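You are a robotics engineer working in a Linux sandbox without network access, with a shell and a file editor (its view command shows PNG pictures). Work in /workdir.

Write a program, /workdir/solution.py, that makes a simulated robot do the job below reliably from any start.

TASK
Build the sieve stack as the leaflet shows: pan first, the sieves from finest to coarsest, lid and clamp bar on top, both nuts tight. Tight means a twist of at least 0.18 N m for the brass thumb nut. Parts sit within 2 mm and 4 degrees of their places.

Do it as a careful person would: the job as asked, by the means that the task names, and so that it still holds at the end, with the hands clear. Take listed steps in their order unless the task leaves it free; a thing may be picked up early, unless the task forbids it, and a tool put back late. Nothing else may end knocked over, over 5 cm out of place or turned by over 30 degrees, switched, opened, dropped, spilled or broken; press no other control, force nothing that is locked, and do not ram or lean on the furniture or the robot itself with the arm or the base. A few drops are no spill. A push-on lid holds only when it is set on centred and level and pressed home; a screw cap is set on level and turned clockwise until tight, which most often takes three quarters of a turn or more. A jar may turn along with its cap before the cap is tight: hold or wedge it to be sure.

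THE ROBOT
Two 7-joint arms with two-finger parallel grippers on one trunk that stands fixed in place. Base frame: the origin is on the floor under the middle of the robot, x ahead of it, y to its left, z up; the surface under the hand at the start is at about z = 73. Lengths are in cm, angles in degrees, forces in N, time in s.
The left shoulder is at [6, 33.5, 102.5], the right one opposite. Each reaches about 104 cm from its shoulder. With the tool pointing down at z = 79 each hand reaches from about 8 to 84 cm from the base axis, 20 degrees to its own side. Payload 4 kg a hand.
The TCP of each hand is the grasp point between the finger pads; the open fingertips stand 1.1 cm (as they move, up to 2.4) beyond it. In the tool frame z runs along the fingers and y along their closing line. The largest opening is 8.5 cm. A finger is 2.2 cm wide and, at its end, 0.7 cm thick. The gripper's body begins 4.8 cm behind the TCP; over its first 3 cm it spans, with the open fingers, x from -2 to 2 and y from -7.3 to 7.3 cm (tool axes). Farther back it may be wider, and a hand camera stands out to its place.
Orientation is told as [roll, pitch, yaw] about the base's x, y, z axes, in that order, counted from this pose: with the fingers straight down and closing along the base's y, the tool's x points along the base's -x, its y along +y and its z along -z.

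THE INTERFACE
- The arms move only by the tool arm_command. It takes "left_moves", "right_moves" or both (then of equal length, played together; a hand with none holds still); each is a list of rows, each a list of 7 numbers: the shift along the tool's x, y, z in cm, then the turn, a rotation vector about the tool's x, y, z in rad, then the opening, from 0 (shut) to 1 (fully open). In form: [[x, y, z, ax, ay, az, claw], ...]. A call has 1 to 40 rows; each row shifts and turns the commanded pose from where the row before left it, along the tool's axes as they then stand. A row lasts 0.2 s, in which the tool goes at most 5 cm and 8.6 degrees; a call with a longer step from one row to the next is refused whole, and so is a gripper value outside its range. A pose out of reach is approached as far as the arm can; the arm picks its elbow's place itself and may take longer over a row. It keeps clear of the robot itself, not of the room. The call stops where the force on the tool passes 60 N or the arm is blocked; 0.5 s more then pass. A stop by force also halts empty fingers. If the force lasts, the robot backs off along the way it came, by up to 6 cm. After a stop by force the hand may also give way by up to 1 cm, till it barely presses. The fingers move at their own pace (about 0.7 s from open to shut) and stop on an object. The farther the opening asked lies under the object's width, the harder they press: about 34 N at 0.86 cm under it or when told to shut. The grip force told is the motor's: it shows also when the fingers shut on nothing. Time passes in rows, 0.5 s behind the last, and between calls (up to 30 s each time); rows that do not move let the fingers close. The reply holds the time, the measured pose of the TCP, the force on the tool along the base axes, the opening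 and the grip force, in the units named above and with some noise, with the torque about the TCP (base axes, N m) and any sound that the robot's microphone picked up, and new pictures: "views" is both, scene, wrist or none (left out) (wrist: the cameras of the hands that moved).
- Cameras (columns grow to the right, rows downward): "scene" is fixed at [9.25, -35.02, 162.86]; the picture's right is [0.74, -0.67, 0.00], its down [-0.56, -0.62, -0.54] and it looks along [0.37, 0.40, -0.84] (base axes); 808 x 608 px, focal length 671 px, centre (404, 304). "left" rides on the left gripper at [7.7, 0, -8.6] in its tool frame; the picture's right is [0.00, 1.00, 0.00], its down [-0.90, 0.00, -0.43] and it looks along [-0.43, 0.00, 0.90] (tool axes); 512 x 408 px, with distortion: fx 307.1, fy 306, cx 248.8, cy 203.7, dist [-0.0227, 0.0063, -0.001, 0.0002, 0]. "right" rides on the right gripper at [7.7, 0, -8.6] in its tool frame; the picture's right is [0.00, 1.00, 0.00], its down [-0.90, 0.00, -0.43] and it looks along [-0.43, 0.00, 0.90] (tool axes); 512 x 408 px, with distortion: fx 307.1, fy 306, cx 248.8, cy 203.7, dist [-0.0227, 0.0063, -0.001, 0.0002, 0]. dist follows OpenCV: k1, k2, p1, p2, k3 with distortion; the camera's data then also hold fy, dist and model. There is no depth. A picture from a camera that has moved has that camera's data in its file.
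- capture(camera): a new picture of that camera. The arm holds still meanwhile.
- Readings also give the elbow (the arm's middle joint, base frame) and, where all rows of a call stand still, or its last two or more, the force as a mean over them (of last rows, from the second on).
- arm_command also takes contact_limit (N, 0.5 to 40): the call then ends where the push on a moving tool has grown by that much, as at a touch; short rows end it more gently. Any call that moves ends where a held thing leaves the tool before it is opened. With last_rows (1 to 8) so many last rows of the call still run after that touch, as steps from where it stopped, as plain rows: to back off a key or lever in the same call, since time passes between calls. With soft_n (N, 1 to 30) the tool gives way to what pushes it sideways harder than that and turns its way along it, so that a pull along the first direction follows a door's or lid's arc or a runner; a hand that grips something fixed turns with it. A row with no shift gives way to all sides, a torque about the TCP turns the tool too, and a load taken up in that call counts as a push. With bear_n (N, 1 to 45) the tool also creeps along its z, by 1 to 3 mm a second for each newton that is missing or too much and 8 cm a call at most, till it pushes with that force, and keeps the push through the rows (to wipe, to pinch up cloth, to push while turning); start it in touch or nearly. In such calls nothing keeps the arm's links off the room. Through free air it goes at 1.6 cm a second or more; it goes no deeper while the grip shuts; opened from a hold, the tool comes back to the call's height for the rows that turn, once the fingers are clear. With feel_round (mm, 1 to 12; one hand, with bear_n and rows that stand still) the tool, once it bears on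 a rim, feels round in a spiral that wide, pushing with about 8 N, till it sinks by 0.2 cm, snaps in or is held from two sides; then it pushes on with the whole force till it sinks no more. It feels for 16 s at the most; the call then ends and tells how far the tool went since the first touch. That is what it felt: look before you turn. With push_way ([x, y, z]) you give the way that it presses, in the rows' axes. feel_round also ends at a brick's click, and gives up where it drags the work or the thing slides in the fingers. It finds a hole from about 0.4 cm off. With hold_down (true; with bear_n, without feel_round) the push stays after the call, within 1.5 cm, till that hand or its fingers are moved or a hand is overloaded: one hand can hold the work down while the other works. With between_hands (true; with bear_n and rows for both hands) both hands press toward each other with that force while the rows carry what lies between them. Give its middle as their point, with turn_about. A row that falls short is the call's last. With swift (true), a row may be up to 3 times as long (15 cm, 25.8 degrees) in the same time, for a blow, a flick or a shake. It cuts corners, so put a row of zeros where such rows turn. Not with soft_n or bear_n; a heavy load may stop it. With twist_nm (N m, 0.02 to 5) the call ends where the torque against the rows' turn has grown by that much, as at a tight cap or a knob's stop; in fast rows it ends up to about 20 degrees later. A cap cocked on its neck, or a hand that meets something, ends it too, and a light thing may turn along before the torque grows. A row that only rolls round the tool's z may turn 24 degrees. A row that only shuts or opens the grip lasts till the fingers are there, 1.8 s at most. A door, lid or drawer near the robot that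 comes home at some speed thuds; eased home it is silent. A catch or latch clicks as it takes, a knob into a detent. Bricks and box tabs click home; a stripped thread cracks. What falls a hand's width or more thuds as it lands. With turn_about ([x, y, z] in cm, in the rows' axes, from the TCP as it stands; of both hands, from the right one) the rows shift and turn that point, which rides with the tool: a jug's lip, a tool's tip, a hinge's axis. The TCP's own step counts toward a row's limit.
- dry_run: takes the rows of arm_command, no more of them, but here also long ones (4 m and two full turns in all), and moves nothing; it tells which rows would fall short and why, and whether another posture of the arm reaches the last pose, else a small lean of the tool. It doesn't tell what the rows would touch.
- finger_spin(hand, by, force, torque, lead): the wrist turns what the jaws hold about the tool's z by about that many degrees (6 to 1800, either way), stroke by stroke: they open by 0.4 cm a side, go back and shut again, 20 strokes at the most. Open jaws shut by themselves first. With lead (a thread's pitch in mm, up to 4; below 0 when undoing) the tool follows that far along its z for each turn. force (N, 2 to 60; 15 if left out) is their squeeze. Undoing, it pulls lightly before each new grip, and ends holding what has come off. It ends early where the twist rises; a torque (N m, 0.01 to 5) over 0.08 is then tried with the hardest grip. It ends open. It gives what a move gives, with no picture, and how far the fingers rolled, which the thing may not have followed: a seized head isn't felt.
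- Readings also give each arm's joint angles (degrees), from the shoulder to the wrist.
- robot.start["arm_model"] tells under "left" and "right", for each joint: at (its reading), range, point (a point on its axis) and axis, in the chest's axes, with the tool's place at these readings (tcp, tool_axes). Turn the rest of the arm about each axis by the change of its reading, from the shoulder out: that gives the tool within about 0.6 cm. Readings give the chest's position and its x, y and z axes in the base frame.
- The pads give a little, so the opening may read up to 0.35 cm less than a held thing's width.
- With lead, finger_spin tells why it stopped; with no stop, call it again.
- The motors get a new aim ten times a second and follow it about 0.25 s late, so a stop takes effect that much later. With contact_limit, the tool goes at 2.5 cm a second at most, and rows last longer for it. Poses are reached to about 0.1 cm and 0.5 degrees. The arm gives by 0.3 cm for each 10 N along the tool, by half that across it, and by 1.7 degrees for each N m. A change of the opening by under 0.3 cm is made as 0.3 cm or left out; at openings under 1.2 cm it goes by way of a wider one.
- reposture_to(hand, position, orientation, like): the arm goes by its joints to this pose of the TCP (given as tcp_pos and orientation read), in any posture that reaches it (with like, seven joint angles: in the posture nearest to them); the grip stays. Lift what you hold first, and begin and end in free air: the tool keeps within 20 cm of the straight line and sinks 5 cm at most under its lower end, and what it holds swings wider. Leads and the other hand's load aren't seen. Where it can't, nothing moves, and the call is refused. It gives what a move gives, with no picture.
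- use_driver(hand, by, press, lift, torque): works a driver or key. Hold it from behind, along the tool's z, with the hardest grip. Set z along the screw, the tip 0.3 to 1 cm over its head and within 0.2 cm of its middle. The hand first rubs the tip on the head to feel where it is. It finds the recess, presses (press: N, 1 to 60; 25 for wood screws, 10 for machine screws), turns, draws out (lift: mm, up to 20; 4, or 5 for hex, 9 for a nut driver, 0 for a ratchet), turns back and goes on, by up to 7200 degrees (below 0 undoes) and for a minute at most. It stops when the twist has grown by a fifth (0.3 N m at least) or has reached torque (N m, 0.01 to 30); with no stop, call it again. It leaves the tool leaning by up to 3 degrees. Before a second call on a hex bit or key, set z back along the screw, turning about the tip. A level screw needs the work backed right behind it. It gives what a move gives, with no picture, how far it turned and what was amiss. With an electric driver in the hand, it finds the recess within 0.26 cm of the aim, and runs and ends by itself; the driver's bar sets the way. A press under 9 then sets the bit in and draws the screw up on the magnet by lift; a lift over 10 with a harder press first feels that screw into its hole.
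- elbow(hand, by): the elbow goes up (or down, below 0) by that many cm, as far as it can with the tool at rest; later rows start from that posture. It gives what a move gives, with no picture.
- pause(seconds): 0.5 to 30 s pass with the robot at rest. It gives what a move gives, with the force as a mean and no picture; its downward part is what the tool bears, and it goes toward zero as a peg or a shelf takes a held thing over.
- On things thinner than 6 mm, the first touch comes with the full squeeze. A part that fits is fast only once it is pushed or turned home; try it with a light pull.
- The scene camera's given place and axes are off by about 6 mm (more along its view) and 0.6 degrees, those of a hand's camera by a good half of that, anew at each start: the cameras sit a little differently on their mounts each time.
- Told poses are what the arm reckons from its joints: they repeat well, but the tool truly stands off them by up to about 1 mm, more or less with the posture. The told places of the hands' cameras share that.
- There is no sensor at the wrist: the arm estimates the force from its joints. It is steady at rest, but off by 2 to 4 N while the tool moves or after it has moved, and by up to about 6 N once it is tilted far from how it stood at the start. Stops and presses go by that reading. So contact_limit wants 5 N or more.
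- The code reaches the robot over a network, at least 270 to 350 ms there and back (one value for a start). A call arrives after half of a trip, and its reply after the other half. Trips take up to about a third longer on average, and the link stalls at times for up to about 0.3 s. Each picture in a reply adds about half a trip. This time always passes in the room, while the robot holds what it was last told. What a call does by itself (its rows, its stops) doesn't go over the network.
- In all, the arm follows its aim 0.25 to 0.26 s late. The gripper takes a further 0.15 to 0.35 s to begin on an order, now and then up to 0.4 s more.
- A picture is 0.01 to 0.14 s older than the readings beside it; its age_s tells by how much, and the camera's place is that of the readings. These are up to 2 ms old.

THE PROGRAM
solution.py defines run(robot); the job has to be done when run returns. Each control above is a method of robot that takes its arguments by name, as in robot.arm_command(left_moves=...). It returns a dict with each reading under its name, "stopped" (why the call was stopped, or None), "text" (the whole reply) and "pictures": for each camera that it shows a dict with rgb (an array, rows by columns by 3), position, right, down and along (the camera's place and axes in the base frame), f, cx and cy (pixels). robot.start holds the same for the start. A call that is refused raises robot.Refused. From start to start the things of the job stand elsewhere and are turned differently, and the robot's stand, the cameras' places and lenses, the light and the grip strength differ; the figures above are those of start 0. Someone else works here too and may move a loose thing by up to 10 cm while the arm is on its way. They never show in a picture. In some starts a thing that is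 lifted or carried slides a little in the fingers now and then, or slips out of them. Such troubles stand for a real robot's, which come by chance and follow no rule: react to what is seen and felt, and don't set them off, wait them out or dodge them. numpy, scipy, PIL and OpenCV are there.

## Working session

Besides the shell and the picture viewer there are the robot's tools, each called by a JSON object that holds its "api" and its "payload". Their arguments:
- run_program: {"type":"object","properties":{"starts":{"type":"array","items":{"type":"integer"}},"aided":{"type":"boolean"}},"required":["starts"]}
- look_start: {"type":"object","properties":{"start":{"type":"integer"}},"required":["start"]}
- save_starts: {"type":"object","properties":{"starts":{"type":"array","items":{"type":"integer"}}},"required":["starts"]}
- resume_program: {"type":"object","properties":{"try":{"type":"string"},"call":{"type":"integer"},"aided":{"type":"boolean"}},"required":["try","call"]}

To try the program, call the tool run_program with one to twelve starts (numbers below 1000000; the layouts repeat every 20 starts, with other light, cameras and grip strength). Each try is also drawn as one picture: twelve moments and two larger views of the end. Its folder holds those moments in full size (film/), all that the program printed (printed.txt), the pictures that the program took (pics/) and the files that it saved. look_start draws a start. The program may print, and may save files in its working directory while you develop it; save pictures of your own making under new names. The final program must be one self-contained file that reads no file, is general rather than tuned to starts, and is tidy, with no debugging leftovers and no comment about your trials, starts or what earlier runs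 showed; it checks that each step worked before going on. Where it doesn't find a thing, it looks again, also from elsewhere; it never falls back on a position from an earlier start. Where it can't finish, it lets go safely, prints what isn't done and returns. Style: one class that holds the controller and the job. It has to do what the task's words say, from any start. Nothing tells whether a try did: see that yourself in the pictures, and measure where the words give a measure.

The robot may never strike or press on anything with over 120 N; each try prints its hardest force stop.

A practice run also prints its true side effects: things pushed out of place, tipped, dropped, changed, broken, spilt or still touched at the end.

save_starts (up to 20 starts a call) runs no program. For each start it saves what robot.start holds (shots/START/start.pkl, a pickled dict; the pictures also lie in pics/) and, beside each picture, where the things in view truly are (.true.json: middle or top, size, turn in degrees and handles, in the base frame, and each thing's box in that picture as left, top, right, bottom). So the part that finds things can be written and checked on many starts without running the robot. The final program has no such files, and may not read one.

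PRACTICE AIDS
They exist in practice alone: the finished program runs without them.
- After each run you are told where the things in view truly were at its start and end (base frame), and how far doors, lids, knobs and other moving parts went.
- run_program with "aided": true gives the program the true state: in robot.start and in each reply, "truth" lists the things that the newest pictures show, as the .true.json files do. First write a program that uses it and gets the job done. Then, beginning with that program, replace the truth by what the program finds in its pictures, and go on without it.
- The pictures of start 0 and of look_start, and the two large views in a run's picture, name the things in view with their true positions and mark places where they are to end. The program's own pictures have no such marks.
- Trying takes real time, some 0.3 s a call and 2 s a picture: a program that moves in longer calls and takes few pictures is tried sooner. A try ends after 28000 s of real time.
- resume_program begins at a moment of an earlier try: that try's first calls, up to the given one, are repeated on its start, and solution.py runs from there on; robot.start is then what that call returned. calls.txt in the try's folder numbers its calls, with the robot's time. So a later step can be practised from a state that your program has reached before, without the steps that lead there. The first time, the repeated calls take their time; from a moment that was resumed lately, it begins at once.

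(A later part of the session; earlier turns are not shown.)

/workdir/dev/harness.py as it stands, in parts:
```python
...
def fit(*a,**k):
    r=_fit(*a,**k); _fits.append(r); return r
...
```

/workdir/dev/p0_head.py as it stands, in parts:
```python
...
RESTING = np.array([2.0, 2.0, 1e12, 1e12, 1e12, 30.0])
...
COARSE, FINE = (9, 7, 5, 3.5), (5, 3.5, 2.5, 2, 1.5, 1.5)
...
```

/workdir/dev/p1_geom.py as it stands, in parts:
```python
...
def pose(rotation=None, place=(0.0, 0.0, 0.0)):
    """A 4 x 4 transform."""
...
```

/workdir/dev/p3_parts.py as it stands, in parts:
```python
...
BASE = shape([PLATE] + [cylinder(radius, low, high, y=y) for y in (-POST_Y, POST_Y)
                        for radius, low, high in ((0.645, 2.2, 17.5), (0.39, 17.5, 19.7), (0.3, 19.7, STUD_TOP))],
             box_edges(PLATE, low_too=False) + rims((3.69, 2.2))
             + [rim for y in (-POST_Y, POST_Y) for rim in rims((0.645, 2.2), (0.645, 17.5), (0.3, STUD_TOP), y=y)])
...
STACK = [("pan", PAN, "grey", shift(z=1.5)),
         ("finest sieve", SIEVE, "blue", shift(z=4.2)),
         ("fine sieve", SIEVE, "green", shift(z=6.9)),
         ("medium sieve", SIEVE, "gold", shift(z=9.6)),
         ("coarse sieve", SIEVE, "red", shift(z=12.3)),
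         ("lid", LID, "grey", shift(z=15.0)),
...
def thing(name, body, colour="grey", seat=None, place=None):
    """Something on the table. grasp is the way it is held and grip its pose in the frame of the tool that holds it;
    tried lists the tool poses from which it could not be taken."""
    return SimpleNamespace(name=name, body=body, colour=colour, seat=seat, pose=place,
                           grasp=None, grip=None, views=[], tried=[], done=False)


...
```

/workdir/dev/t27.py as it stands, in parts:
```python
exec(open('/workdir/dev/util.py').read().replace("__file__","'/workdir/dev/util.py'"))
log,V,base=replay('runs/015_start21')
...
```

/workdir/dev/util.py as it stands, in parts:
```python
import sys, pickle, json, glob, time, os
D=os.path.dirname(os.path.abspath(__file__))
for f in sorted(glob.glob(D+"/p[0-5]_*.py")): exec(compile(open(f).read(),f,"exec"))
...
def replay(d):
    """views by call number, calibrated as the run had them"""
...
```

{"api": "run_program", "payload": {"starts": [32,33,34,35,36,37,38,39,40,42,44,49], "aided": true}}

```text
start 32: the program ran to its end; ended at 785 s after 350 calls; force stops 0; side effects: none; picture: runs/016_start32/film.png
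truly, at the start (base frame, cm): bottom pan middle [54.8, -11.7, 75.7], turned -108.0 degrees; finest sieve middle [66.9, 27.4, 75.7], turned 176.0 degrees; fine sieve middle [62.5, -28.6, 75.7], turned 174.0 degrees; medium sieve middle [52.5, 41.3, 75.4], turned -27.0 degrees; coarse sieve middle [49.7, 19.5, 75.7], turned 70.0 degrees; sieve lid middle [72.9, -12.0, 75.2], turned -59.0 degrees; clamp bar middle [70.0, 4.0, 74.6], turned -90.0 degrees; brass thumb nut middle [66.4, 40.9, 74.6], turned 115.0 degrees; brass thumb nut middle [70.7, -24.0, 75.0], turned 134.0 degrees; grader base middle [58.5, 4.0, 83.9], turned -90.0 degrees; sieves board middle [61.5, 4.0, 73.5], turned -90.0 degrees
truly, at the end (base frame, cm): bottom pan middle [58.5, 4.0, 77.2], turned -109.0 degrees; finest sieve middle [58.5, 4.1, 79.9], turned 146.0 degrees; fine sieve middle [58.5, 4.0, 82.6], turned 177.0 degrees; medium sieve middle [58.5, 3.9, 85.3], turned -89.0 degrees; coarse sieve middle [58.5, 3.9, 88.0], turned 69.0 degrees; sieve lid middle [58.5, 4.0, 90.2], turned -45.0 degrees; clamp bar middle [58.5, 4.0, 92.1], turned -90.0 degrees; brass thumb nut middle [58.5, 10.4, 93.7], turned 79.0 degrees; brass thumb nut middle [58.5, -2.4, 93.7], turned 130.0 degrees; grader base middle [58.5, 4.0, 83.9], turned -90.0 degrees
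The stack is built and both nuts are tight.

start 33: the program ran to its end; ended at 776 s after 335 calls; force stops 0; side effects: none; picture: runs/016_start33/film.png
truly, at the start (base frame, cm): bottom pan middle [33.9, -12.6, 75.6], turned -156.0 degrees; finest sieve middle [58.3, 18.9, 75.7], turned 5.0 degrees; fine sieve middle [59.4, -28.3, 75.5], turned -32.0 degrees; medium sieve middle [36.2, 32.9, 75.7], turned 24.0 degrees; coarse sieve middle [40.5, 21.5, 75.7], turned -75.0 degrees; sieve lid middle [56.7, -16.4, 75.2], turned 79.0 degrees; clamp bar middle [58.4, 0.6, 74.6], turned 137.0 degrees; brass thumb nut middle [53.5, 36.7, 75.0], turned -23.0 degrees; brass thumb nut middle [50.2, -30.6, 75.0], turned -75.0 degrees; grader base middle [43.5, 4.0, 83.9], turned -90.0 degrees; sieves board middle [46.5, 4.0, 73.5], turned -90.0 degrees; sieve stack leaflet middle [78.8, -1.0, 86.3], turned -86.0 degrees
truly, at the end (base frame, cm): bottom pan middle [43.4, 4.1, 77.2], turned 127.0 degrees; finest sieve middle [43.4, 4.1, 79.9], turned -24.0 degrees; fine sieve middle [43.4, 4.1, 82.6], turned 19.0 degrees; medium sieve middle [43.4, 4.0, 85.3], turned 7.0 degrees; coarse sieve middle [43.3, 4.0, 88.0], turned -89.0 degrees; sieve lid middle [43.3, 4.0, 90.2], turned 109.0 degrees; clamp bar middle [43.5, 4.0, 92.1], turned 90.0 degrees; brass thumb nut middle [43.5, 10.5, 93.7], turned -68.0 degrees; brass thumb nut middle [43.5, -2.3, 93.7], turned -64.0 degrees; grader base middle [43.5, 4.1, 83.9], turned -90.0 degrees; sieves board middle [46.5, 4.0, 73.5], turned -90.0 degrees
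The stack is built and both nuts are tight.

start 34: the program ran to its end; ended at 847 s after 370 calls; force stops 0; side effects: none; picture: runs/016_start34/film.png
truly, at the start (base frame, cm): bottom pan middle [53.4, -1.0, 75.7], turned 5.0 degrees; finest sieve middle [74.2, 31.4, 75.6], turned 175.0 degrees; fine sieve middle [66.9, -5.7, 75.7], turned 158.0 degrees; medium sieve middle [56.3, 45.2, 75.7], turned -111.0 degrees; coarse sieve middle [48.3, 31.3, 75.5], turned -93.0 degrees; sieve lid middle [68.2, -22.7, 75.1], turned -15.0 degrees; clamp bar middle [72.7, 14.0, 74.6], turned 145.0 degrees; brass thumb nut middle [74.7, 43.0, 74.5], turned 107.0 degrees; brass thumb nut middle [54.3, -13.6, 75.0], turned -16.0 degrees; grader base middle [58.5, 14.0, 83.9], turned -90.0 degrees; sieves board middle [61.5, 14.0, 73.5], turned -90.0 degrees
truly, at the end (base frame, cm): sieve lid middle [58.5, 13.8, 90.2], turned 13.0 degrees; clamp bar middle [58.5, 14.0, 92.1], turned 90.0 degrees; brass thumb nut middle [58.5, 20.4, 93.7], turned 71.0 degrees; brass thumb nut middle [58.5, 7.6, 93.7], turned -36.0 degrees; grader base middle [58.5, 14.0, 83.9], turned -90.0 degrees
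The stack is built and both nuts are tight.

start 35: the program ran to its end; ended at 893 s after 383 calls; force stops 0; side effects: none; picture: runs/016_start35/film.png
truly, at the start (base frame, cm): bottom pan middle [60.9, -6.8, 75.7], turned 25.0 degrees; finest sieve middle [62.4, 32.7, 75.7], turned -132.0 degrees; fine sieve middle [58.9, -22.6, 75.7], turned 13.0 degrees; medium sieve middle [64.5, 46.2, 75.5], turned -113.0 degrees; coarse sieve middle [50.3, 27.1, 75.7], turned 13.0 degrees; sieve lid middle [74.7, -6.7, 75.0], turned -150.0 degrees; clamp bar middle [73.6, 13.4, 74.6], turned -56.0 degrees; brass thumb nut middle [74.7, 37.1, 74.5], turned -27.0 degrees; brass thumb nut middle [72.3, -17.6, 75.0], turned 30.0 degrees; grader base middle [58.5, 9.0, 83.9], turned -90.0 degrees; sieves board middle [61.5, 9.0, 73.5], turned -90.0 degrees
truly, at the end (base frame, cm): bottom pan middle [58.6, 9.0, 77.2], turned 9.0 degrees; finest sieve middle [58.5, 8.9, 79.9], turned -160.0 degrees; fine sieve middle [58.5, 9.0, 82.6], turned 28.0 degrees; medium sieve middle [58.5, 9.1, 85.3], turned -150.0 degrees; coarse sieve middle [58.5, 9.0, 88.0], turned 1.0 degrees; sieve lid middle [58.5, 9.0, 90.2], turned -168.0 degrees; clamp bar middle [58.5, 9.1, 92.1], turned -90.0 degrees; brass thumb nut middle [58.5, 15.4, 93.7], turned -167.0 degrees; brass thumb nut middle [58.5, 2.6, 93.7], turned 29.0 degrees; grader base middle [58.5, 9.0, 83.9], turned -90.0 degrees
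The stack is built and both nuts are tight.

start 36: the program ran to its end; ended at 818 s after 346 calls; force stops 0; side effects: none; picture: runs/016_start36/film.png
truly, at the start (base frame, cm): bottom pan middle [34.5, -6.5, 75.7], turned -4.0 degrees; finest sieve middle [51.1, 30.0, 75.7], turned 139.0 degrees; fine sieve middle [35.0, -19.1, 75.7], turned 122.0 degrees; medium sieve middle [35.2, 45.8, 75.7], turned 176.0 degrees; coarse sieve middle [33.9, 30.3, 75.7], turned -108.0 degrees; sieve lid middle [54.5, -5.8, 75.0], turned 115.0 degrees; clamp bar middle [51.4, 12.6, 74.6], turned 77.0 degrees; brass thumb nut middle [54.5, 41.0, 74.6], turned -58.0 degrees; brass thumb nut middle [29.9, 2.1, 75.0], turned -37.0 degrees; grader base middle [38.5, 14.0, 83.9], turned -90.0 degrees; sieves board middle [41.5, 14.0, 73.5], turned -90.0 degrees; sieve stack leaflet middle [76.1, 9.1, 86.3], turned -79.0 degrees
truly, at the end (base frame, cm): bottom pan middle [38.5, 14.0, 77.2], turned -5.0 degrees; finest sieve middle [38.5, 13.9, 79.9], turned 109.0 degrees; fine sieve middle [38.5, 14.0, 82.6], turned 137.0 degrees; medium sieve middle [38.5, 14.1, 85.3], turned 132.0 degrees; coarse sieve middle [38.5, 14.1, 88.0], turned -122.0 degrees; sieve lid middle [38.5, 14.0, 90.2], turned 144.0 degrees; clamp bar middle [38.5, 13.9, 92.1], turned 89.0 degrees; brass thumb nut middle [38.5, 20.4, 93.7], turned 3.0 degrees; brass thumb nut middle [38.5, 7.6, 93.7], turned -68.0 degrees; grader base middle [38.5, 14.0, 83.9], turned -90.0 degrees; sieves board middle [41.5, 14.0, 73.5], turned -90.0 degrees
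The stack is built and both nuts are tight.

start 37: the program ran to its end; ended at 875 s after 386 calls; force stops 0; side effects: none; picture: runs/016_start37/film.png
truly, at the start (base frame, cm): bottom pan middle [40.5, -13.5, 75.7], turned -90.0 degrees; finest sieve middle [54.6, 20.6, 75.7], turned -57.0 degrees; fine sieve middle [35.0, -24.4, 75.7], turned 23.0 degrees; medium sieve middle [44.9, 42.9, 75.2], turned 14.0 degrees; coarse sieve middle [36.4, 21.9, 75.7], turned -85.0 degrees; sieve lid middle [54.6, -29.6, 75.2], turned -27.0 degrees; clamp bar middle [55.0, 4.0, 74.6], turned -90.0 degrees; brass thumb nut middle [56.6, 38.5, 75.0], turned 9.0 degrees; brass thumb nut middle [44.8, -24.1, 75.0], turned 101.0 degrees; grader base middle [43.5, 4.0, 83.9], turned -90.0 degrees; sieves board middle [46.5, 4.0, 73.5], turned -90.0 degrees; sieve stack leaflet middle [78.1, 2.9, 86.3], turned -104.0 degrees
truly, at the end (base frame, cm): bottom pan middle [43.5, 4.1, 77.2], turned -76.0 degrees; finest sieve middle [43.6, 4.1, 79.9], turned -89.0 degrees; fine sieve middle [43.5, 4.1, 82.6], turned 39.0 degrees; medium sieve middle [43.5, 4.1, 85.3], turned -47.0 degrees; coarse sieve middle [43.5, 4.1, 88.0], turned -85.0 degrees; sieve lid middle [43.5, 4.1, 90.2], turned 3.0 degrees; clamp bar middle [43.5, 4.2, 92.1], turned -90.0 degrees; brass thumb nut middle [43.5, 10.5, 93.7], turned -37.0 degrees; brass thumb nut middle [43.5, -2.3, 93.7], turned 98.0 degrees; grader base middle [43.5, 4.1, 83.9], turned -90.0 degrees; sieves board middle [46.5, 4.1, 73.5], turned -90.0 degrees
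The stack is built and both nuts are tight.

start 38: the program ran to its end; ended at 786 s after 346 calls; force stops 0; side effects: none; picture: runs/016_start38/film.png
truly, at the start (base frame, cm): bottom pan middle [50.5, -23.5, 75.7], turned -90.0 degrees; finest sieve middle [45.8, 30.6, 75.6], turned -176.0 degrees; fine sieve middle [46.7, -35.2, 75.7], turned 85.0 degrees; medium sieve middle [60.3, 31.1, 75.5], turned -75.0 degrees; coarse sieve middle [47.6, 12.2, 75.7], turned 4.0 degrees; sieve lid middle [59.2, -41.4, 75.2], turned 124.0 degrees; clamp bar middle [67.5, -3.8, 74.6], turned -117.0 degrees; brass thumb nut middle [59.8, 19.6, 75.0], turned 79.0 degrees; brass thumb nut middle [69.8, -22.7, 74.5], turned 154.0 degrees; grader base middle [53.5, -6.0, 83.9], turned -90.0 degrees; sieves board middle [56.5, -6.0, 73.5], turned -90.0 degrees
truly, at the end (base frame, cm): bottom pan middle [53.5, -5.9, 77.2], turned -75.0 degrees; finest sieve middle [53.5, -5.9, 79.9], turned 126.0 degrees; fine sieve middle [53.6, -6.0, 82.6], turned 114.0 degrees; medium sieve middle [53.6, -6.1, 85.3], turned -141.0 degrees; coarse sieve middle [53.6, -6.1, 88.0], turned -12.0 degrees; sieve lid middle [53.6, -6.1, 90.2], turned 153.0 degrees; clamp bar middle [53.5, -6.0, 92.1], turned -90.0 degrees; brass thumb nut middle [53.5, 0.4, 93.7], turned 46.0 degrees; brass thumb nut middle [53.5, -12.4, 93.7], turned -152.0 degrees; grader base middle [53.5, -6.0, 83.9], turned -90.0 degrees
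The stack is built and both nuts are tight.

start 39: the program ran to its end; ended at 860 s after 367 calls; force stops 0; side effects: none; picture: runs/016_start39/film.png
truly, at the start (base frame, cm): bottom pan middle [33.6, -24.9, 75.5], turned -5.0 degrees; finest sieve middle [56.8, 11.1, 75.7], turned 105.0 degrees; fine sieve middle [38.3, -41.6, 75.7], turned -28.0 degrees; medium sieve middle [38.6, 31.1, 75.5], turned -157.0 degrees; coarse sieve middle [43.5, 8.6, 75.7], turned 104.0 degrees; sieve lid middle [46.1, -21.9, 75.2], turned -173.0 degrees; clamp bar middle [55.0, -6.0, 74.6], turned -90.0 degrees; brass thumb nut middle [50.5, 28.7, 75.0], turned -150.0 degrees; brass thumb nut middle [41.3, -32.9, 75.0], turned -119.0 degrees; grader base middle [43.5, -6.0, 83.9], turned -90.0 degrees; sieve stack leaflet middle [78.7, 4.0, 86.3], turned -88.0 degrees; sieves board middle [46.5, -6.0, 73.5], turned -90.0 degrees
truly, at the end (base frame, cm): bottom pan middle [43.5, -5.9, 77.2], turned -50.0 degrees; finest sieve middle [43.5, -5.9, 79.9], turned 89.0 degrees; fine sieve middle [43.6, -5.9, 82.6], turned 12.0 degrees; medium sieve middle [43.6, -6.0, 85.3], turned 128.0 degrees; coarse sieve middle [43.5, -6.0, 88.0], turned 90.0 degrees; sieve lid middle [43.5, -6.0, 90.2], turned -158.0 degrees; clamp bar middle [43.6, -6.0, 92.1], turned -90.0 degrees; brass thumb nut middle [43.5, 0.4, 93.7], turned 161.0 degrees; brass thumb nut middle [43.5, -12.4, 93.7], turned -123.0 degrees; grader base middle [43.5, -6.0, 83.9], turned -90.0 degrees; sieves board middle [46.5, -6.0, 73.5], turned -90.0 degrees
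The stack is built and both nuts are tight.

start 40: the program ran to its end; ended at 910 s after 391 calls; force stops 0; side effects: none; picture: runs/016_start40/film.png
truly, at the start (base frame, cm): bottom pan middle [43.0, -18.4, 75.7], turned 19.0 degrees; finest sieve middle [61.9, 19.2, 75.7], turned 8.0 degrees; fine sieve middle [44.4, -30.5, 75.7], turned 107.0 degrees; medium sieve middle [52.3, 38.3, 75.7], turned -161.0 degrees; coarse sieve middle [45.5, 21.5, 75.7], turned -75.0 degrees; sieve lid middle [56.1, -21.2, 75.2], turned 59.0 degrees; clamp bar middle [61.4, 1.8, 74.6], turned -55.0 degrees; brass thumb nut middle [64.9, 29.9, 74.5], turned 148.0 degrees; brass thumb nut middle [65.6, -31.3, 74.5], turned 82.0 degrees; grader base middle [48.5, 4.0, 83.9], turned -90.0 degrees; sieves board middle [51.5, 4.0, 73.5], turned -90.0 degrees; sieve stack leaflet middle [84.5, 6.7, 86.3], turned -103.0 degrees
truly, at the end (base frame, cm): bottom pan middle [48.5, 4.1, 77.2], turned 33.0 degrees; finest sieve middle [48.5, 4.0, 79.9], turned -6.0 degrees; fine sieve middle [48.4, 4.0, 82.6], turned 141.0 degrees; medium sieve middle [48.5, 3.9, 85.3], turned 167.0 degrees; coarse sieve middle [48.5, 3.9, 88.0], turned -86.0 degrees; sieve lid middle [48.5, 3.9, 90.2], turned 74.0 degrees; clamp bar middle [48.6, 4.0, 92.1], turned -90.0 degrees; brass thumb nut middle [48.5, 10.4, 93.7], turned 96.0 degrees; brass thumb nut middle [48.5, -2.4, 93.7], turned -135.0 degrees; grader base middle [48.5, 4.0, 83.9], turned -90.0 degrees; sieves board middle [51.5, 4.0, 73.5], turned -90.0 degrees
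The stack is built and both nuts are tight.

start 42: the program ran to its end; ended at 879 s after 383 calls; force stops 0; side effects: none; picture: runs/016_start42/film.png
truly, at the start (base frame, cm): bottom pan middle [50.2, -23.1, 75.5], turned -3.0 degrees; finest sieve middle [66.6, 32.3, 75.7], turned 99.0 degrees; fine sieve middle [67.2, -21.5, 75.7], turned 155.0 degrees; medium sieve middle [60.3, 52.1, 75.3], turned -59.0 degrees; coarse sieve middle [50.5, 31.5, 75.7], turned -75.0 degrees; sieve lid middle [67.8, -1.0, 75.2], turned 166.0 degrees; clamp bar middle [65.0, 14.0, 74.6], turned -90.0 degrees; brass thumb nut middle [66.7, 41.3, 75.0], turned -115.0 degrees; brass thumb nut middle [64.8, -12.0, 75.0], turned -155.0 degrees; grader base middle [53.5, 14.0, 83.9], turned -90.0 degrees; sieves board middle [56.5, 14.0, 73.5], turned -90.0 degrees
truly, at the end (base frame, cm): bottom pan middle [53.5, 14.0, 77.2], turned 42.0 degrees; finest sieve middle [53.5, 14.1, 79.9], turned 68.0 degrees; fine sieve middle [53.5, 14.1, 82.6], turned -175.0 degrees; medium sieve middle [53.5, 14.0, 85.3], turned -118.0 degrees; coarse sieve middle [53.5, 13.9, 88.0], turned -91.0 degrees; sieve lid middle [53.5, 14.0, 90.2], turned -179.0 degrees; clamp bar middle [53.5, 14.0, 92.1], turned -90.0 degrees; brass thumb nut middle [53.5, 20.4, 93.7], turned -162.0 degrees; brass thumb nut middle [53.5, 7.6, 93.7], turned -158.0 degrees; grader base middle [53.5, 14.0, 83.9], turned -90.0 degrees
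The stack is built and both nuts are tight.

start 44: the program ran to its end; ended at 853 s after 386 calls; force stops 0; side effects: none; picture: runs/016_start44/film.png
truly, at the start (base frame, cm): bottom pan middle [47.7, -12.6, 75.7], turned 47.0 degrees; finest sieve middle [68.3, 23.3, 75.7], turned -113.0 degrees; fine sieve middle [43.4, -31.1, 75.5], turned -41.0 degrees; medium sieve middle [50.8, 38.0, 75.7], turned 119.0 degrees; coarse sieve middle [44.9, 25.5, 75.7], turned 150.0 degrees; sieve lid middle [68.2, -16.6, 75.2], turned 5.0 degrees; clamp bar middle [68.9, 1.7, 74.5], turned 105.0 degrees; brass thumb nut middle [59.8, 39.5, 75.0], turned -74.0 degrees; brass thumb nut middle [57.7, -34.1, 74.5], turned 12.0 degrees; grader base middle [53.5, 4.0, 83.9], turned -90.0 degrees; sieves board middle [56.5, 4.0, 73.5], turned -90.0 degrees
truly, at the end (base frame, cm): bottom pan middle [53.6, 4.0, 77.2], turned 63.0 degrees; finest sieve middle [53.6, 4.1, 79.9], turned -142.0 degrees; fine sieve middle [53.6, 4.0, 82.6], turned -28.0 degrees; medium sieve middle [53.6, 3.9, 85.3], turned 88.0 degrees; coarse sieve middle [53.5, 4.0, 88.0], turned 134.0 degrees; sieve lid middle [53.5, 4.0, 90.2], turned 20.0 degrees; clamp bar middle [53.5, 3.9, 92.1], turned 90.0 degrees; brass thumb nut middle [53.5, 10.4, 93.7], turned -90.0 degrees; brass thumb nut middle [53.5, -2.4, 93.7], turned 132.0 degrees; grader base middle [53.5, 4.0, 83.9], turned -90.0 degrees
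The stack is built and both nuts are tight.

start 49: the program ran to its end; ended at 821 s after 352 calls; force stops 0; side effects: none; picture: runs/016_start49/film.png
truly, at the start (base frame, cm): bottom pan middle [57.3, -6.1, 75.7], turned -76.0 degrees; finest sieve middle [48.6, 24.7, 75.5], turned 105.0 degrees; fine sieve middle [50.9, -19.3, 75.7], turned -60.0 degrees; medium sieve middle [66.8, 46.6, 75.4], turned 86.0 degrees; coarse sieve middle [50.7, 38.3, 75.7], turned 106.0 degrees; sieve lid middle [70.0, -8.0, 75.2], turned -18.0 degrees; clamp bar middle [70.0, 9.0, 74.6], turned -90.0 degrees; brass thumb nut middle [75.6, 35.5, 74.5], turned 85.0 degrees; brass thumb nut middle [60.5, -18.0, 75.0], turned 164.0 degrees; grader base middle [58.5, 9.0, 83.9], turned -90.0 degrees; sieves board middle [61.5, 9.0, 73.5], turned -90.0 degrees
truly, at the end (base frame, cm): bottom pan middle [58.5, 9.0, 77.2], turned -73.0 degrees; finest sieve middle [58.6, 9.0, 79.9], turned 135.0 degrees; fine sieve middle [58.5, 9.0, 82.6], turned -42.0 degrees; medium sieve middle [58.5, 9.0, 85.3], turned 41.0 degrees; coarse sieve middle [58.4, 9.1, 88.0], turned 76.0 degrees; sieve lid middle [58.4, 9.0, 90.2], turned -3.0 degrees; clamp bar middle [58.5, 9.0, 92.1], turned -90.0 degrees; brass thumb nut middle [58.5, 15.4, 93.7], turned -129.0 degrees; brass thumb nut middle [58.5, 2.6, 93.7], turned 156.0 degrees; grader base middle [58.5, 9.0, 83.9], turned -90.0 degrees
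The stack is built and both nuts are tight.
```

```bash
cd /workdir; for d in runs/016_start*; do echo == $d $(grep -c "> elbow" $d/trace.txt) elbow; grep -hE "SHOVED|draw|centre_stack [TF]|leant|FAILED|REFUSED|search|set_aside|regain" $d/trace.txt | sed -e 's/array//g' -e 's/  */ /g' -e "s/'//g" -e 's/\[ /[/g' | cut -c1-200; grep -h twist_borne $d/trace.txt | awk '{printf "%s ",$4}'; echo; done | head -120
```

```text
== runs/016_start32 0 elbow
 89 168 search fine sieve
 136 267 SHOVED medium sieve [0.03 0.24 0. ] [(finest, ([0.1, 0.1])), (fine s, ([0.1, 0.2])), (medium, ([0.1, 0.3]))]
 179 348 SHOVED lid [-0.04 0.38 0. ] [(finest, ([0.1, 0.1])), (fine s, ([0. , 0.2])), (medium, ([-0.1, 0.2])), (coarse, ([-0.1, 0.3])), (sieve , ([-0.1, 0.3]))]
 200 393 draw [0.08 -0.33 0. ]
 208 407 centre_stack True lid [0.01 -0.04 15. ] sc 0.54 truth [(finest, ([0. , 0.1])), (fine s, ([0., 0.])), (medium, ([0., 0.])), (coarse, ([0. , -0.1])), (sieve , ([0., 0.])), (sieves, ([3., 0.]))]
 348 781 centre_stack True lid [-0.02 0.01 15. ] sc 0.59 truth [(finest, ([0. , 0.1])), (fine s, ([0., 0.])), (medium, ([0. , -0.1])), (coarse, ([0. , -0.1])), (sieve , ([0., 0.])), (sieves, ([3., 0.]
 348 781 withdraw 
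0.01 0.04 0.03 0.43 0.18 0.57 
== runs/016_start33 2 elbow
 168 350 SHOVED lid [0.25 0.29 0. ] [(finest, ([-0.1, 0.1])), (fine s, ([0. , 0.1])), (medium, ([0.1, 0.2])), (coarse, ([0.1, 0.3])), (sieve , ([0.2, 0.3]))]
 194 403 draw [-0.15 -0.32 0. ]
 202 417 centre_stack True lid [-0.1 0.04 15. ] sc 0.64 truth [(finest, ([-0.1, 0.1])), (fine s, ([-0.1, 0. ])), (medium, ([-0.1, 0. ])), (coarse, ([-0.1, -0.1])), (sieve , ([-0.1, 0. ])), (sieves, ([
 333 772 centre_stack True lid [-0.13 -0.01 15. ] sc 0.57 truth [(finest, ([-0.1, 0. ])), (fine s, ([-0.1, 0. ])), (medium, ([-0.1, -0.1])), (coarse, ([-0.2, -0.1])), (sieve , ([-0.2, -0.1])), (sieves
 333 772 withdraw 
0.03 -0.01 0.33 0.39 
== runs/016_start34 1 elbow
 145 293 SHOVED coarse sieve [0.19 0.25 0. ] [(finest, ([0.1, 0. ])), (fine s, ([0.2, 0. ])), (medium, ([0.2, 0. ])), (coarse, ([0.3, 0.1]))]
 183 363 SHOVED lid [0.08 0.37 0. ] [(finest, ([0.1, 0. ])), (fine s, ([0.1, 0.1])), (medium, ([0.1, 0.1])), (coarse, ([0.1, 0.2])), (sieve , ([0.1, 0.3]))]
 208 413 draw [-0.14 -0.3 0. ]
 216 428 centre_stack True lid [-0.06 -0.13 15. ] sc 0.60 truth [(finest, ([0.1, 0. ])), (fine s, ([0. , -0.1])), (medium, ([0. , -0.2])), (coarse, ([0. , -0.2])), (sieve , ([0. , -0.1])), (sieves, ([
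 230 456 set_aside left nut left
 236 467 search left nut
 368 843 centre_stack True lid [-0.01 -0.13 15. ] sc 0.55 truth [(finest, ([0. , -0.1])), (fine s, ([0. , -0.1])), (medium, ([0. , -0.2])), (coarse, ([0. , -0.3])), (sieve , ([0. , -0.2])), (sieves, (
 368 843 withdraw 
0.03 0.38 0.49 
== runs/016_start35 0 elbow
 112 218 travel FAILED to [61.17 11.74 89.98]
 112 218 bring FAILED
 112 218 set_aside medium sieve left
 114 221 search medium sieve
 169 348 SHOVED lid [-0.11 -0.36 0. ] [(finest, ([0. , -0.1])), (fine s, ([0. , -0.1])), (medium, ([-0.1, -0.2])), (coarse, ([-0.1, -0.3])), (sieve , ([-0.1, -0.3]))]
 197 404 draw [0.1 0.35 0. ]
 205 420 centre_stack True lid [-0.04 -0.01 15. ] sc 0.54 truth [(finest, ([0., 0.])), (fine s, ([0., 0.])), (medium, ([0. , 0.1])), (coarse, ([0. , 0.1])), (sieve , ([0., 0.])), (sieves, ([3., 0.]))]
 219 446 set_aside left nut left
 221 449 travel FAILED to [60.64 32.54 79.38]
 221 449 bring FAILED
 223 453 search left nut
 239 489 set_aside left nut left
 245 502 search left nut
 381 890 centre_stack True lid [-0.05 -0.02 15. ] sc 0.58 truth [(finest, ([0. , -0.1])), (fine s, ([0., 0.])), (medium, ([0. , 0.1])), (coarse, ([0., 0.])), (sieve , ([0., 0.])), (sieves, ([3., 0.]))
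 381 890 withdraw 
0.20 0.25 0.40 0.35 
== runs/016_start36 2 elbow
 167 328 SHOVED lid [-0.2 -0.32 0. ] [(finest, ([0., 0.])), (fine s, ([-0.1, -0.1])), (medium, ([-0.1, -0.1])), (coarse, ([-0.2, -0.2])), (sieve , ([-0.2, -0.3]))]
 175 344 search clamp bar
 206 419 draw [0.15 0.33 0. ]
 214 434 centre_stack True lid [0.01 0.09 15. ] sc 0.66 truth [(finest, ([0., 0.])), (fine s, ([0., 0.])), (medium, ([0. , 0.1])), (coarse, ([0. , 0.1])), (sieve , ([0., 0.])), (sieves, ([3., 0.]))]
 344 814 centre_stack True lid [-0.02 0.03 15. ] sc 0.64 truth [(finest, ([0. , -0.1])), (fine s, ([0., 0.])), (medium, ([0. , 0.1])), (coarse, ([0. , 0.1])), (sieve , ([0., 0.])), (sieves, ([3., 0.])
 344 814 withdraw 
-0.03 0.00 0.50 0.35 
== runs/016_start37 1 elbow
 129 255 SHOVED medium sieve [0.08 0.23 0. ] [(finest, ([0. , 0.1])), (fine s, ([0. , 0.2])), (medium, ([0.1, 0.2]))]
 179 357 SHOVED lid [0.25 -0.29 0. ] [(finest, ([0., 0.])), (fine s, ([0.1, 0. ])), (medium, ([0.1, -0.1])), (coarse, ([0.2, -0.1])), (sieve , ([0.2, -0.2]))]
 187 372 travel FAILED to [43.59 -0.09 98.22]
 187 372 bring FAILED
 187 372 set_aside clamp bar right
 189 376 search clamp bar
 234 476 draw [-0.23 0.22 0. ]
 242 491 centre_stack True lid [-0. -0.01 15. ] sc 0.44 truth [(finest, ([0., 0.])), (fine s, ([0. , 0.1])), (medium, ([-0.1, 0.1])), (coarse, ([0. , 0.1])), (sieve , ([0., 0.])), (sieves, ([3., 0.]))
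 384 871 centre_stack True lid [-0.03 0.01 15. ] sc 0.49 truth [(finest, ([0.1, 0. ])), (fine s, ([0., 0.])), (medium, ([0., 0.])), (coarse, ([0., 0.])), (sieve , ([0., 0.])), (sieves, ([3., 0.]))]
 384 871 withdraw 
0.27 0.50 -0.04 -0.03 0.29 0.32 
== runs/016_start38 0 elbow
 128 262 SHOVED medium sieve [-0.24 0. 0. ] [(finest, ([-0.1, 0. ])), (fine s, ([-0.2, 0. ])), (medium, ([-0.2, -0.1]))]
 147 301 SHOVED coarse sieve [0.31 -0.05 0. ] [(finest, ([0., 0.])), (fine s, ([0.1, -0.1])), (medium, ([0.2, -0.1])), (coarse, ([0.3, -0.1]))]
 176 360 SHOVED lid [-0.1 0.37 0. ] [(finest, ([0. , 0.1])), (fine s, ([0. , 0.2])), (medium, ([0. , 0.3])), (coarse, ([0. , 0.3])), (sieve , ([-0.1, 0.4]))]
 202 412 draw [0.07 -0.41 0. ]
 210 426 centre_stack True lid [0.01 -0.04 15. ] sc 0.44 truth [(finest, ([0. , 0.1])), (fine s, ([0., 0.])), (medium, ([0. , -0.1])), (coarse, ([0. , -0.2])), (sieve , ([0. , -0.1])), (sieves, ([3., 
 275 601 search right nut
 344 782 centre_stack True lid [0.02 -0.1 15. ] sc 0.56 truth [(finest, ([0. , 0.1])), (fine s, ([0.1, 0. ])), (medium, ([0.1, -0.1])), (coarse, ([0.1, -0.1])), (sieve , ([0.1, -0.1])), (sieves, ([3.,
 344 782 withdraw 
0.45 0.37 
== runs/016_start39 1 elbow
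 61 100 search pan
 172 372 SHOVED coarse sieve [0.26 0.16 0. ] [(finest, ([0.1, 0.1])), (fine s, ([0.1, 0.1])), (medium, ([0.2, 0.2])), (coarse, ([0.3, 0.2]))]
 193 417 SHOVED lid [0.07 0.37 0. ] [(finest, ([0. , 0.1])), (fine s, ([0.1, 0.2])), (medium, ([0.1, 0.3])), (coarse, ([0.1, 0.4])), (sieve , ([0.1, 0.4]))]
 226 493 draw [-0.1 -0.41 0. ]
 234 506 centre_stack True lid [-0.01 0. 15. ] sc 0.54 truth [(finest, ([0. , 0.1])), (fine s, ([0., 0.])), (medium, ([0., 0.])), (coarse, ([0. , -0.1])), (sieve , ([0., 0.])), (sieves, ([3., 0.]))]
 365 856 centre_stack True lid [0.02 0.01 15. ] sc 0.63 truth [(finest, ([0. , 0.1])), (fine s, ([0.1, 0.1])), (medium, ([0.1, 0. ])), (coarse, ([0., 0.])), (sieve , ([0., 0.])), (sieves, ([3., 0.]))]
 365 856 withdraw 
0.27 0.55 0.40 
== runs/016_start40 0 elbow
 122 260 SHOVED medium sieve [0.18 -0.16 0. ] [(finest, ([-0.1, 0. ])), (fine s, ([0., 0.])), (medium, ([0.1, 0. ]))]
 162 343 SHOVED lid [-0.32 -0.2 0. ] [(finest, ([-0.1, 0. ])), (fine s, ([0., 0.])), (medium, ([-0.1, -0.1])), (coarse, ([-0.1, -0.1])), (sieve , ([-0.2, -0.1]))]
 172 365 search clamp bar
 202 437 draw [0.2 0.07 0. ]
 210 450 centre_stack True lid [-0.03 -0.1 15. ] sc 0.50 truth [(finest, ([-0.1, 0. ])), (fine s, ([-0.1, 0. ])), (medium, ([0., 0.])), (coarse, ([-0.1, -0.1])), (sieve , ([-0.1, 0. ])), (sieves, ([3.
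 223 474 set_aside left nut left
 229 486 search left nut
 309 703 set_aside right nut right
 318 721 search right nut
 389 906 centre_stack True lid [-0.05 -0.06 15. ] sc 0.54 truth [(finest, ([0., 0.])), (fine s, ([-0.1, 0. ])), (medium, ([0. , -0.1])), (coarse, ([0. , -0.1])), (sieve , ([0. , -0.1])), (sieves, ([3.
 389 906 withdraw 
0.30 0.49 0.33 
== runs/016_start42 6 elbow
 159 312 SHOVED coarse sieve [0.26 -0.17 0. ] [(finest, ([0. , 0.1])), (fine s, ([0., 0.])), (medium, ([0.1, 0. ])), (coarse, ([0.2, -0.1]))]
 186 368 SHOVED lid [-0.02 0.38 0. ] [(finest, ([0. , 0.1])), (fine s, ([0. , 0.1])), (medium, ([0.1, 0.2])), (coarse, ([0. , 0.3])), (sieve , ([0.1, 0.3]))]
 213 423 draw [-0.09 -0.33 0. ]
 221 437 centre_stack True lid [0.02 -0.01 15. ] sc 0.47 truth [(finest, ([0. , 0.1])), (fine s, ([0. , 0.1])), (medium, ([0., 0.])), (coarse, ([0. , -0.1])), (sieve , ([0., 0.])), (sieves, ([3., 0.])
 381 875 centre_stack True lid [0.02 -0.01 15. ] sc 0.49 truth [(finest, ([0. , 0.1])), (fine s, ([0. , 0.1])), (medium, ([0., 0.])), (coarse, ([0. , -0.1])), (sieve , ([0., 0.])), (sieves, ([3., 0.])
 381 875 withdraw 
0.02 0.01 0.27 0.48 0.08 0.17 0.09 0.43 
== runs/016_start44 1 elbow
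 144 287 SHOVED coarse sieve [0.3 0.08 0. ] [(finest, ([0.1, 0.1])), (fine s, ([0.2, 0. ])), (medium, ([0.2, 0.1])), (coarse, ([0.3, 0.1]))]
 170 337 SHOVED lid [0.21 0.32 0. ] [(finest, ([0.1, 0.1])), (fine s, ([0.1, 0.2])), (medium, ([0.1, 0.3])), (coarse, ([0.1, 0.3])), (sieve , ([0.2, 0.4]))]
 200 401 draw [-0.15 -0.38 0. ]
 208 416 centre_stack True lid [0.02 0.07 15. ] sc 0.59 truth [(finest, ([0.1, 0.1])), (fine s, ([0.1, 0. ])), (medium, ([0., 0.])), (coarse, ([0., 0.])), (sieve , ([0. , 0.1])), (sieves, ([3., 0.]))]
 215 429 search left nut
 299 632 set_aside right nut right
 306 647 search right nut
 384 849 centre_stack True lid [0.02 0.03 15. ] sc 0.51 truth [(finest, ([0.1, 0.1])), (fine s, ([0.1, 0. ])), (medium, ([0.1, -0.1])), (coarse, ([0., 0.])), (sieve , ([0., 0.])), (sieves, ([3., 0.]))
 384 849 withdraw 
0.47 0.01 0.12 0.44 
== runs/016_start49 0 elbow
 127 264 SHOVED medium sieve [0.21 -0.11 0. ] [(finest, ([0.1, -0.1])), (fine s, ([0.2, -0.1])), (medium, ([0.2, -0.1]))]
 146 305 SHOVED coarse sieve [0.07 0.3 0. ] [(finest, ([0.1, 0. ])), (fine s, ([0.1, 0.1])), (medium, ([0.1, 0.1])), (coarse, ([0.1, 0.2]))]
 167 349 SHOVED lid [0.36 -0.13 0. ] [(finest, ([0.1, 0. ])), (fine s, ([0.1, 0. ])), (medium, ([0.2, -0.1])), (coarse, ([0.2, -0.1])), (sieve , ([0.3, -0.2]))]
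 191 397 draw [-0.32 0.16 0. ]
 199 413 centre_stack True lid [0.01 -0.02 15. ] sc 0.60 truth [(finest, ([0.1, 0. ])), (fine s, ([0.1, 0.1])), (medium, ([0. , 0.1])), (coarse, ([0. , 0.1])), (sieve , ([0., 0.])), (sieves, ([3., 0.]
```

```bash
cd /workdir && cat > dev/t28.py <<'EOF'
exec(open('/workdir/dev/util.py').read().replace("__file__","'/workdir/dev/util.py'"))
E={k:[] for k in range(2,6)}; nm=[None,None,'fine sieve','medium sieve','coarse sieve','sieve lid']
for d in sorted(glob.glob('runs/016_start*')):
    log,V,base=replay(d)
    idx=[i for i in V if V[i].tag and V[i].tag[0]=='travel']
    import re
    ends=[int(l.split()[0]) for l in open(d+'/trace.txt') if 'centre_stack T' in l]
    for e in ends:
        vs=[V[i] for i in sorted(V) if i<=e][-2:]
        others=[thing(n,b,c,s,base.pose@s) for n,b,c,s in STACK[:7 if e==ends[0] else 9]]
        B=fit(BASE,base.pose,vs,others,FINE,RESTING)[0]
        for o in others: o.pose=B@o.seat
        T={t['name']:np.array(t['centre']) for v in vs for t in v.truth}; out=''
        for k in range(2,6):
            p=others[k]; pl,sc=fit(p.body,p.pose,vs,[o for o in others if o is not p]+[thing('b',BASE,place=B)],FINE,RESTING)
            if nm[k] in T:
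                err=(pl-B)[:2,3]-(T[nm[k]]-T['grader base'])[:2]; E[k].append(np.r_[err,sc])
for k in E: a=np.array(E[k]); print(nm[k],len(a),'mean',a.mean(0),'sd',a.std(0),'max',np.abs(a).max(0),'min sc',a[:,2].min())
EOF
python3 dev/t28.py; for s in 35:108:169 37:183:240 ; do IFS=: read a b c <<< $s; awk -v b=$b -v c=$c '$1>=b && $1<=c' runs/016_start$a/trace.txt | sed -e 's/  */ /g' -e 's/\[ /[/g' | cut -c1-170 | head -22; echo; done
```

```text
fine sieve 24 mean [-0.004 -0.013  0.   ] sd [0.061 0.053 0.   ] max [0.1 0.1 0. ] min sc 0.0
medium sieve 24 mean [0.    0.017 0.   ] sd [0.05 0.09 0.  ] max [0.1 0.2 0. ] min sc 0.0
coarse sieve 24 mean [0.025 0.046 0.   ] sd [0.067 0.11  0.   ] max [0.205 0.3   0.   ] min sc 0.0
sieve lid 24 mean [-0.001  0.009  0.551] sd [0.04  0.043 0.059] max [0.08  0.101 0.651] min sc 0.43584673122043033
 108 211 track True first 0.62 last 0.29 at [5.98 37.13 1.41] tilt 13.6 | true [6. 37.2 1.5] tilt 14 err [-0.02 -0.07 -0.09]
 110 214 check_grip True w0.43 sc 0.55/0.55 grip [0.09 3.74 4.18] lean 0.0 at [6.1 37.15 5.44] tilt 13.6 | true [6. 37.1 5.5] tilt 14 err [0.1 0.05 -0.06]
 112 214 > arm_command {} STOP row 8 (left) held thing left the tool; the commanded pose is F [-0.5, 0.3, -0.7] Tz 0.03 w 0.0 p [67.82, 28.7, 82.63] yaw 155.0 q7 17.0
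 112 218 travel FAILED to [61.17 11.74 89.98]
 112 218 check_grip False w0.00 sc 0.00/0.00 grip [0.09 3.74 4.18] lean 0.0 at [7.76 16. 6.54] tilt 5.9 | true [6.7 25.2 1.7] tilt 0 err [1.06 -9.2 4.84]
 112 218 bring FAILED
 112 218 set_aside medium sieve left
 114 221 search medium sieve
 120 235 find medium sieve True 0.73 at [6.71 25.15 1.64] tilt 0.2 | true [6.7 25.2 1.7] tilt 0 err [0.01 -0.05 -0.06]
 120 235 pick_up medium sieve
 120 235 plan left grasp 0 slant 0 lean 0 
 122 249 track True first 0.74 last 0.62 at [6.73 25.15 1.64] tilt 0.2 | true [6.7 25.2 1.7] tilt 0 err [0.03 -0.05 -0.06]
 124 253 track True first 0.63 last 0.59 at [6.78 25.15 1.7 ] tilt 0.0 | true [6.7 25.2 1.7] tilt 0 err [0.08 -0.05 -0. ]
 126 256 check_grip True w0.43 sc 0.59/0.59 grip [0.02 3.74 4.21] lean 0.1 at [6.82 25.11 5.69] tilt 0.1 | true [6.7 25.1 5.7] tilt 0 err [0.12 0.01 -0.01]
 128 261 check_grip True w0.41 sc 0.60/0.60 grip [0.07 3.73 4.41] lean 0.1 at [-0.12 0.04 13.31] tilt 0.1 | true [-0.2 0.1 13.3] tilt 0 err [0.08 -0.06 0.01]
 128 261 follow_base True 0.75/0.75(1) [58.61 9.01] yaw 0.1 true [([58.5, 9.0], -90.0)]
 128 261 insert medium sieve left
 130 263 > arm_command {'contact_limit': 7.0} STOP row 12 (left) force on the tool changed by as much as was as F [-1.3, 0.1, 1.3] Tz 0.19 w 0.41 p [61.17, 11.7, 88.03] y
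 130 266 check_grip True w0.41 sc 0.61/0.62 grip [0.06 3.72 4.38] lean 0.0 at [0.01 0.02 11.32] tilt 0.2 | true [0. 0. 11.3] tilt 0 err [0.01 0.02 0.02]
 130 266 lower height 0.02
 130 266 release_at medium sieve left
 132 270 follow_base True 0.73/0.73(1) [58.59 9.03] yaw 0.1 true [([58.5, 9.0], -90.0)]

 183 366 track True first 0.40 last 0.47 at [11.57 -0.01 0.71] tilt 8.1 | true [11.5 0. 0.6] tilt 0 err [0.07 -0.01 0.11]
 185 369 check_grip True w2.59 sc 0.53/0.52 grip [2.31 0.01 4.44] lean 26.9 at [11.46 -0. 4.56] tilt 0.3 | true [11.5 0. 4.6] tilt 0 err [-0.04 -0. -0.04]
 187 369 > arm_command {} STOP row 8 (right) held thing left the tool; the commanded pose i F [2.0, -0.8, -0.4] Tz 0.11 w 0.0 p [55.9, -0.01, 95.36] yaw -89.9 q7 69.9
 187 372 travel FAILED to [43.59 -0.09 98.22]
 187 372 check_grip False w0.00 sc 0.00/0.00 grip [2.31 0.01 4.44] lean 26.9 at [12.45 0.02 18.98] tilt 0.2 | true [11.9 -3.3 0.6] tilt 180 err [0.55 3.32 18.38]
 187 372 bring FAILED
 187 372 set_aside clamp bar right
 189 376 search clamp bar
 199 393 follow_base True 0.79/0.79(1) [43.56 3.98] yaw 0.2 true [([43.5, 4.0], -90.0)]
 199 393 find clamp bar True 0.71 at [11.87 -3.28 0.56] tilt 1.1 | true [11.9 -3.3 0.6] tilt 180 err [-0.03 0.02 -0.04]
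 199 393 pick_up clamp bar
 205 417 track True first 0.45 last 0.55 at [11.89 -3.28 0.58] tilt 1.5 | true [11.9 -3.3 0.6] tilt 180 err [-0.01 0.02 -0.02]
 205 417 plan right grasp 0 slant 45 lean 45 
 207 422 track True first 0.69 last 0.55 at [11.89 -3.26 0.59] tilt 0.0 | true [11.9 -3.3 0.6] tilt 180 err [-0.01 0.04 -0.01]
 209 426 track True first 0.55 last 0.49 at [11.92 -3.27 0.62] tilt 1.9 | true [11.9 -3.3 0.6] tilt 180 err [0.02 0.03 0.02]
 211 430 check_grip True w2.59 sc 0.46/0.48 grip [-0.32 -0. 4.24] lean 45.2 at [11.84 -3.33 4.54] tilt 0.1 | true [11.8 -3.3 4.5] tilt 180 err [0.04 -0.03 0.04]
 213 436 check_grip True w2.59 sc 0.44/0.44 grip [-0.32 -0. 4.23] lean 45.1 at [-0.06 0. 21.88] tilt 0.3 | true [-0.1 0. 21.9] tilt 180 err [0.04 0. -0.02]
 213 436 follow_base True 0.62/0.62(1) [43.6 4.02] yaw 0.2 true [([43.5, 4.0], -90.0)]
 213 436 insert clamp bar right
 215 437 > arm_command {'contact_limit': 7.0} STOP row 19 (right) force on the tool changed by as much as was a F [0.7, 0.2, 2.0] Tz 0.0 w 2.59 p [43.46, 0.91, 94.32] yaw
 215 442 check_grip True w2.59 sc 0.44/0.44 grip [-0.29 -0.01 4.22] lean 45.2 at [-0.01 -0. 18.15] tilt 0.1 | true [0. 0.1 18.1] tilt 180 err [-0.01 -0.1 0.05]
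 215 442 lower height 0.07
```

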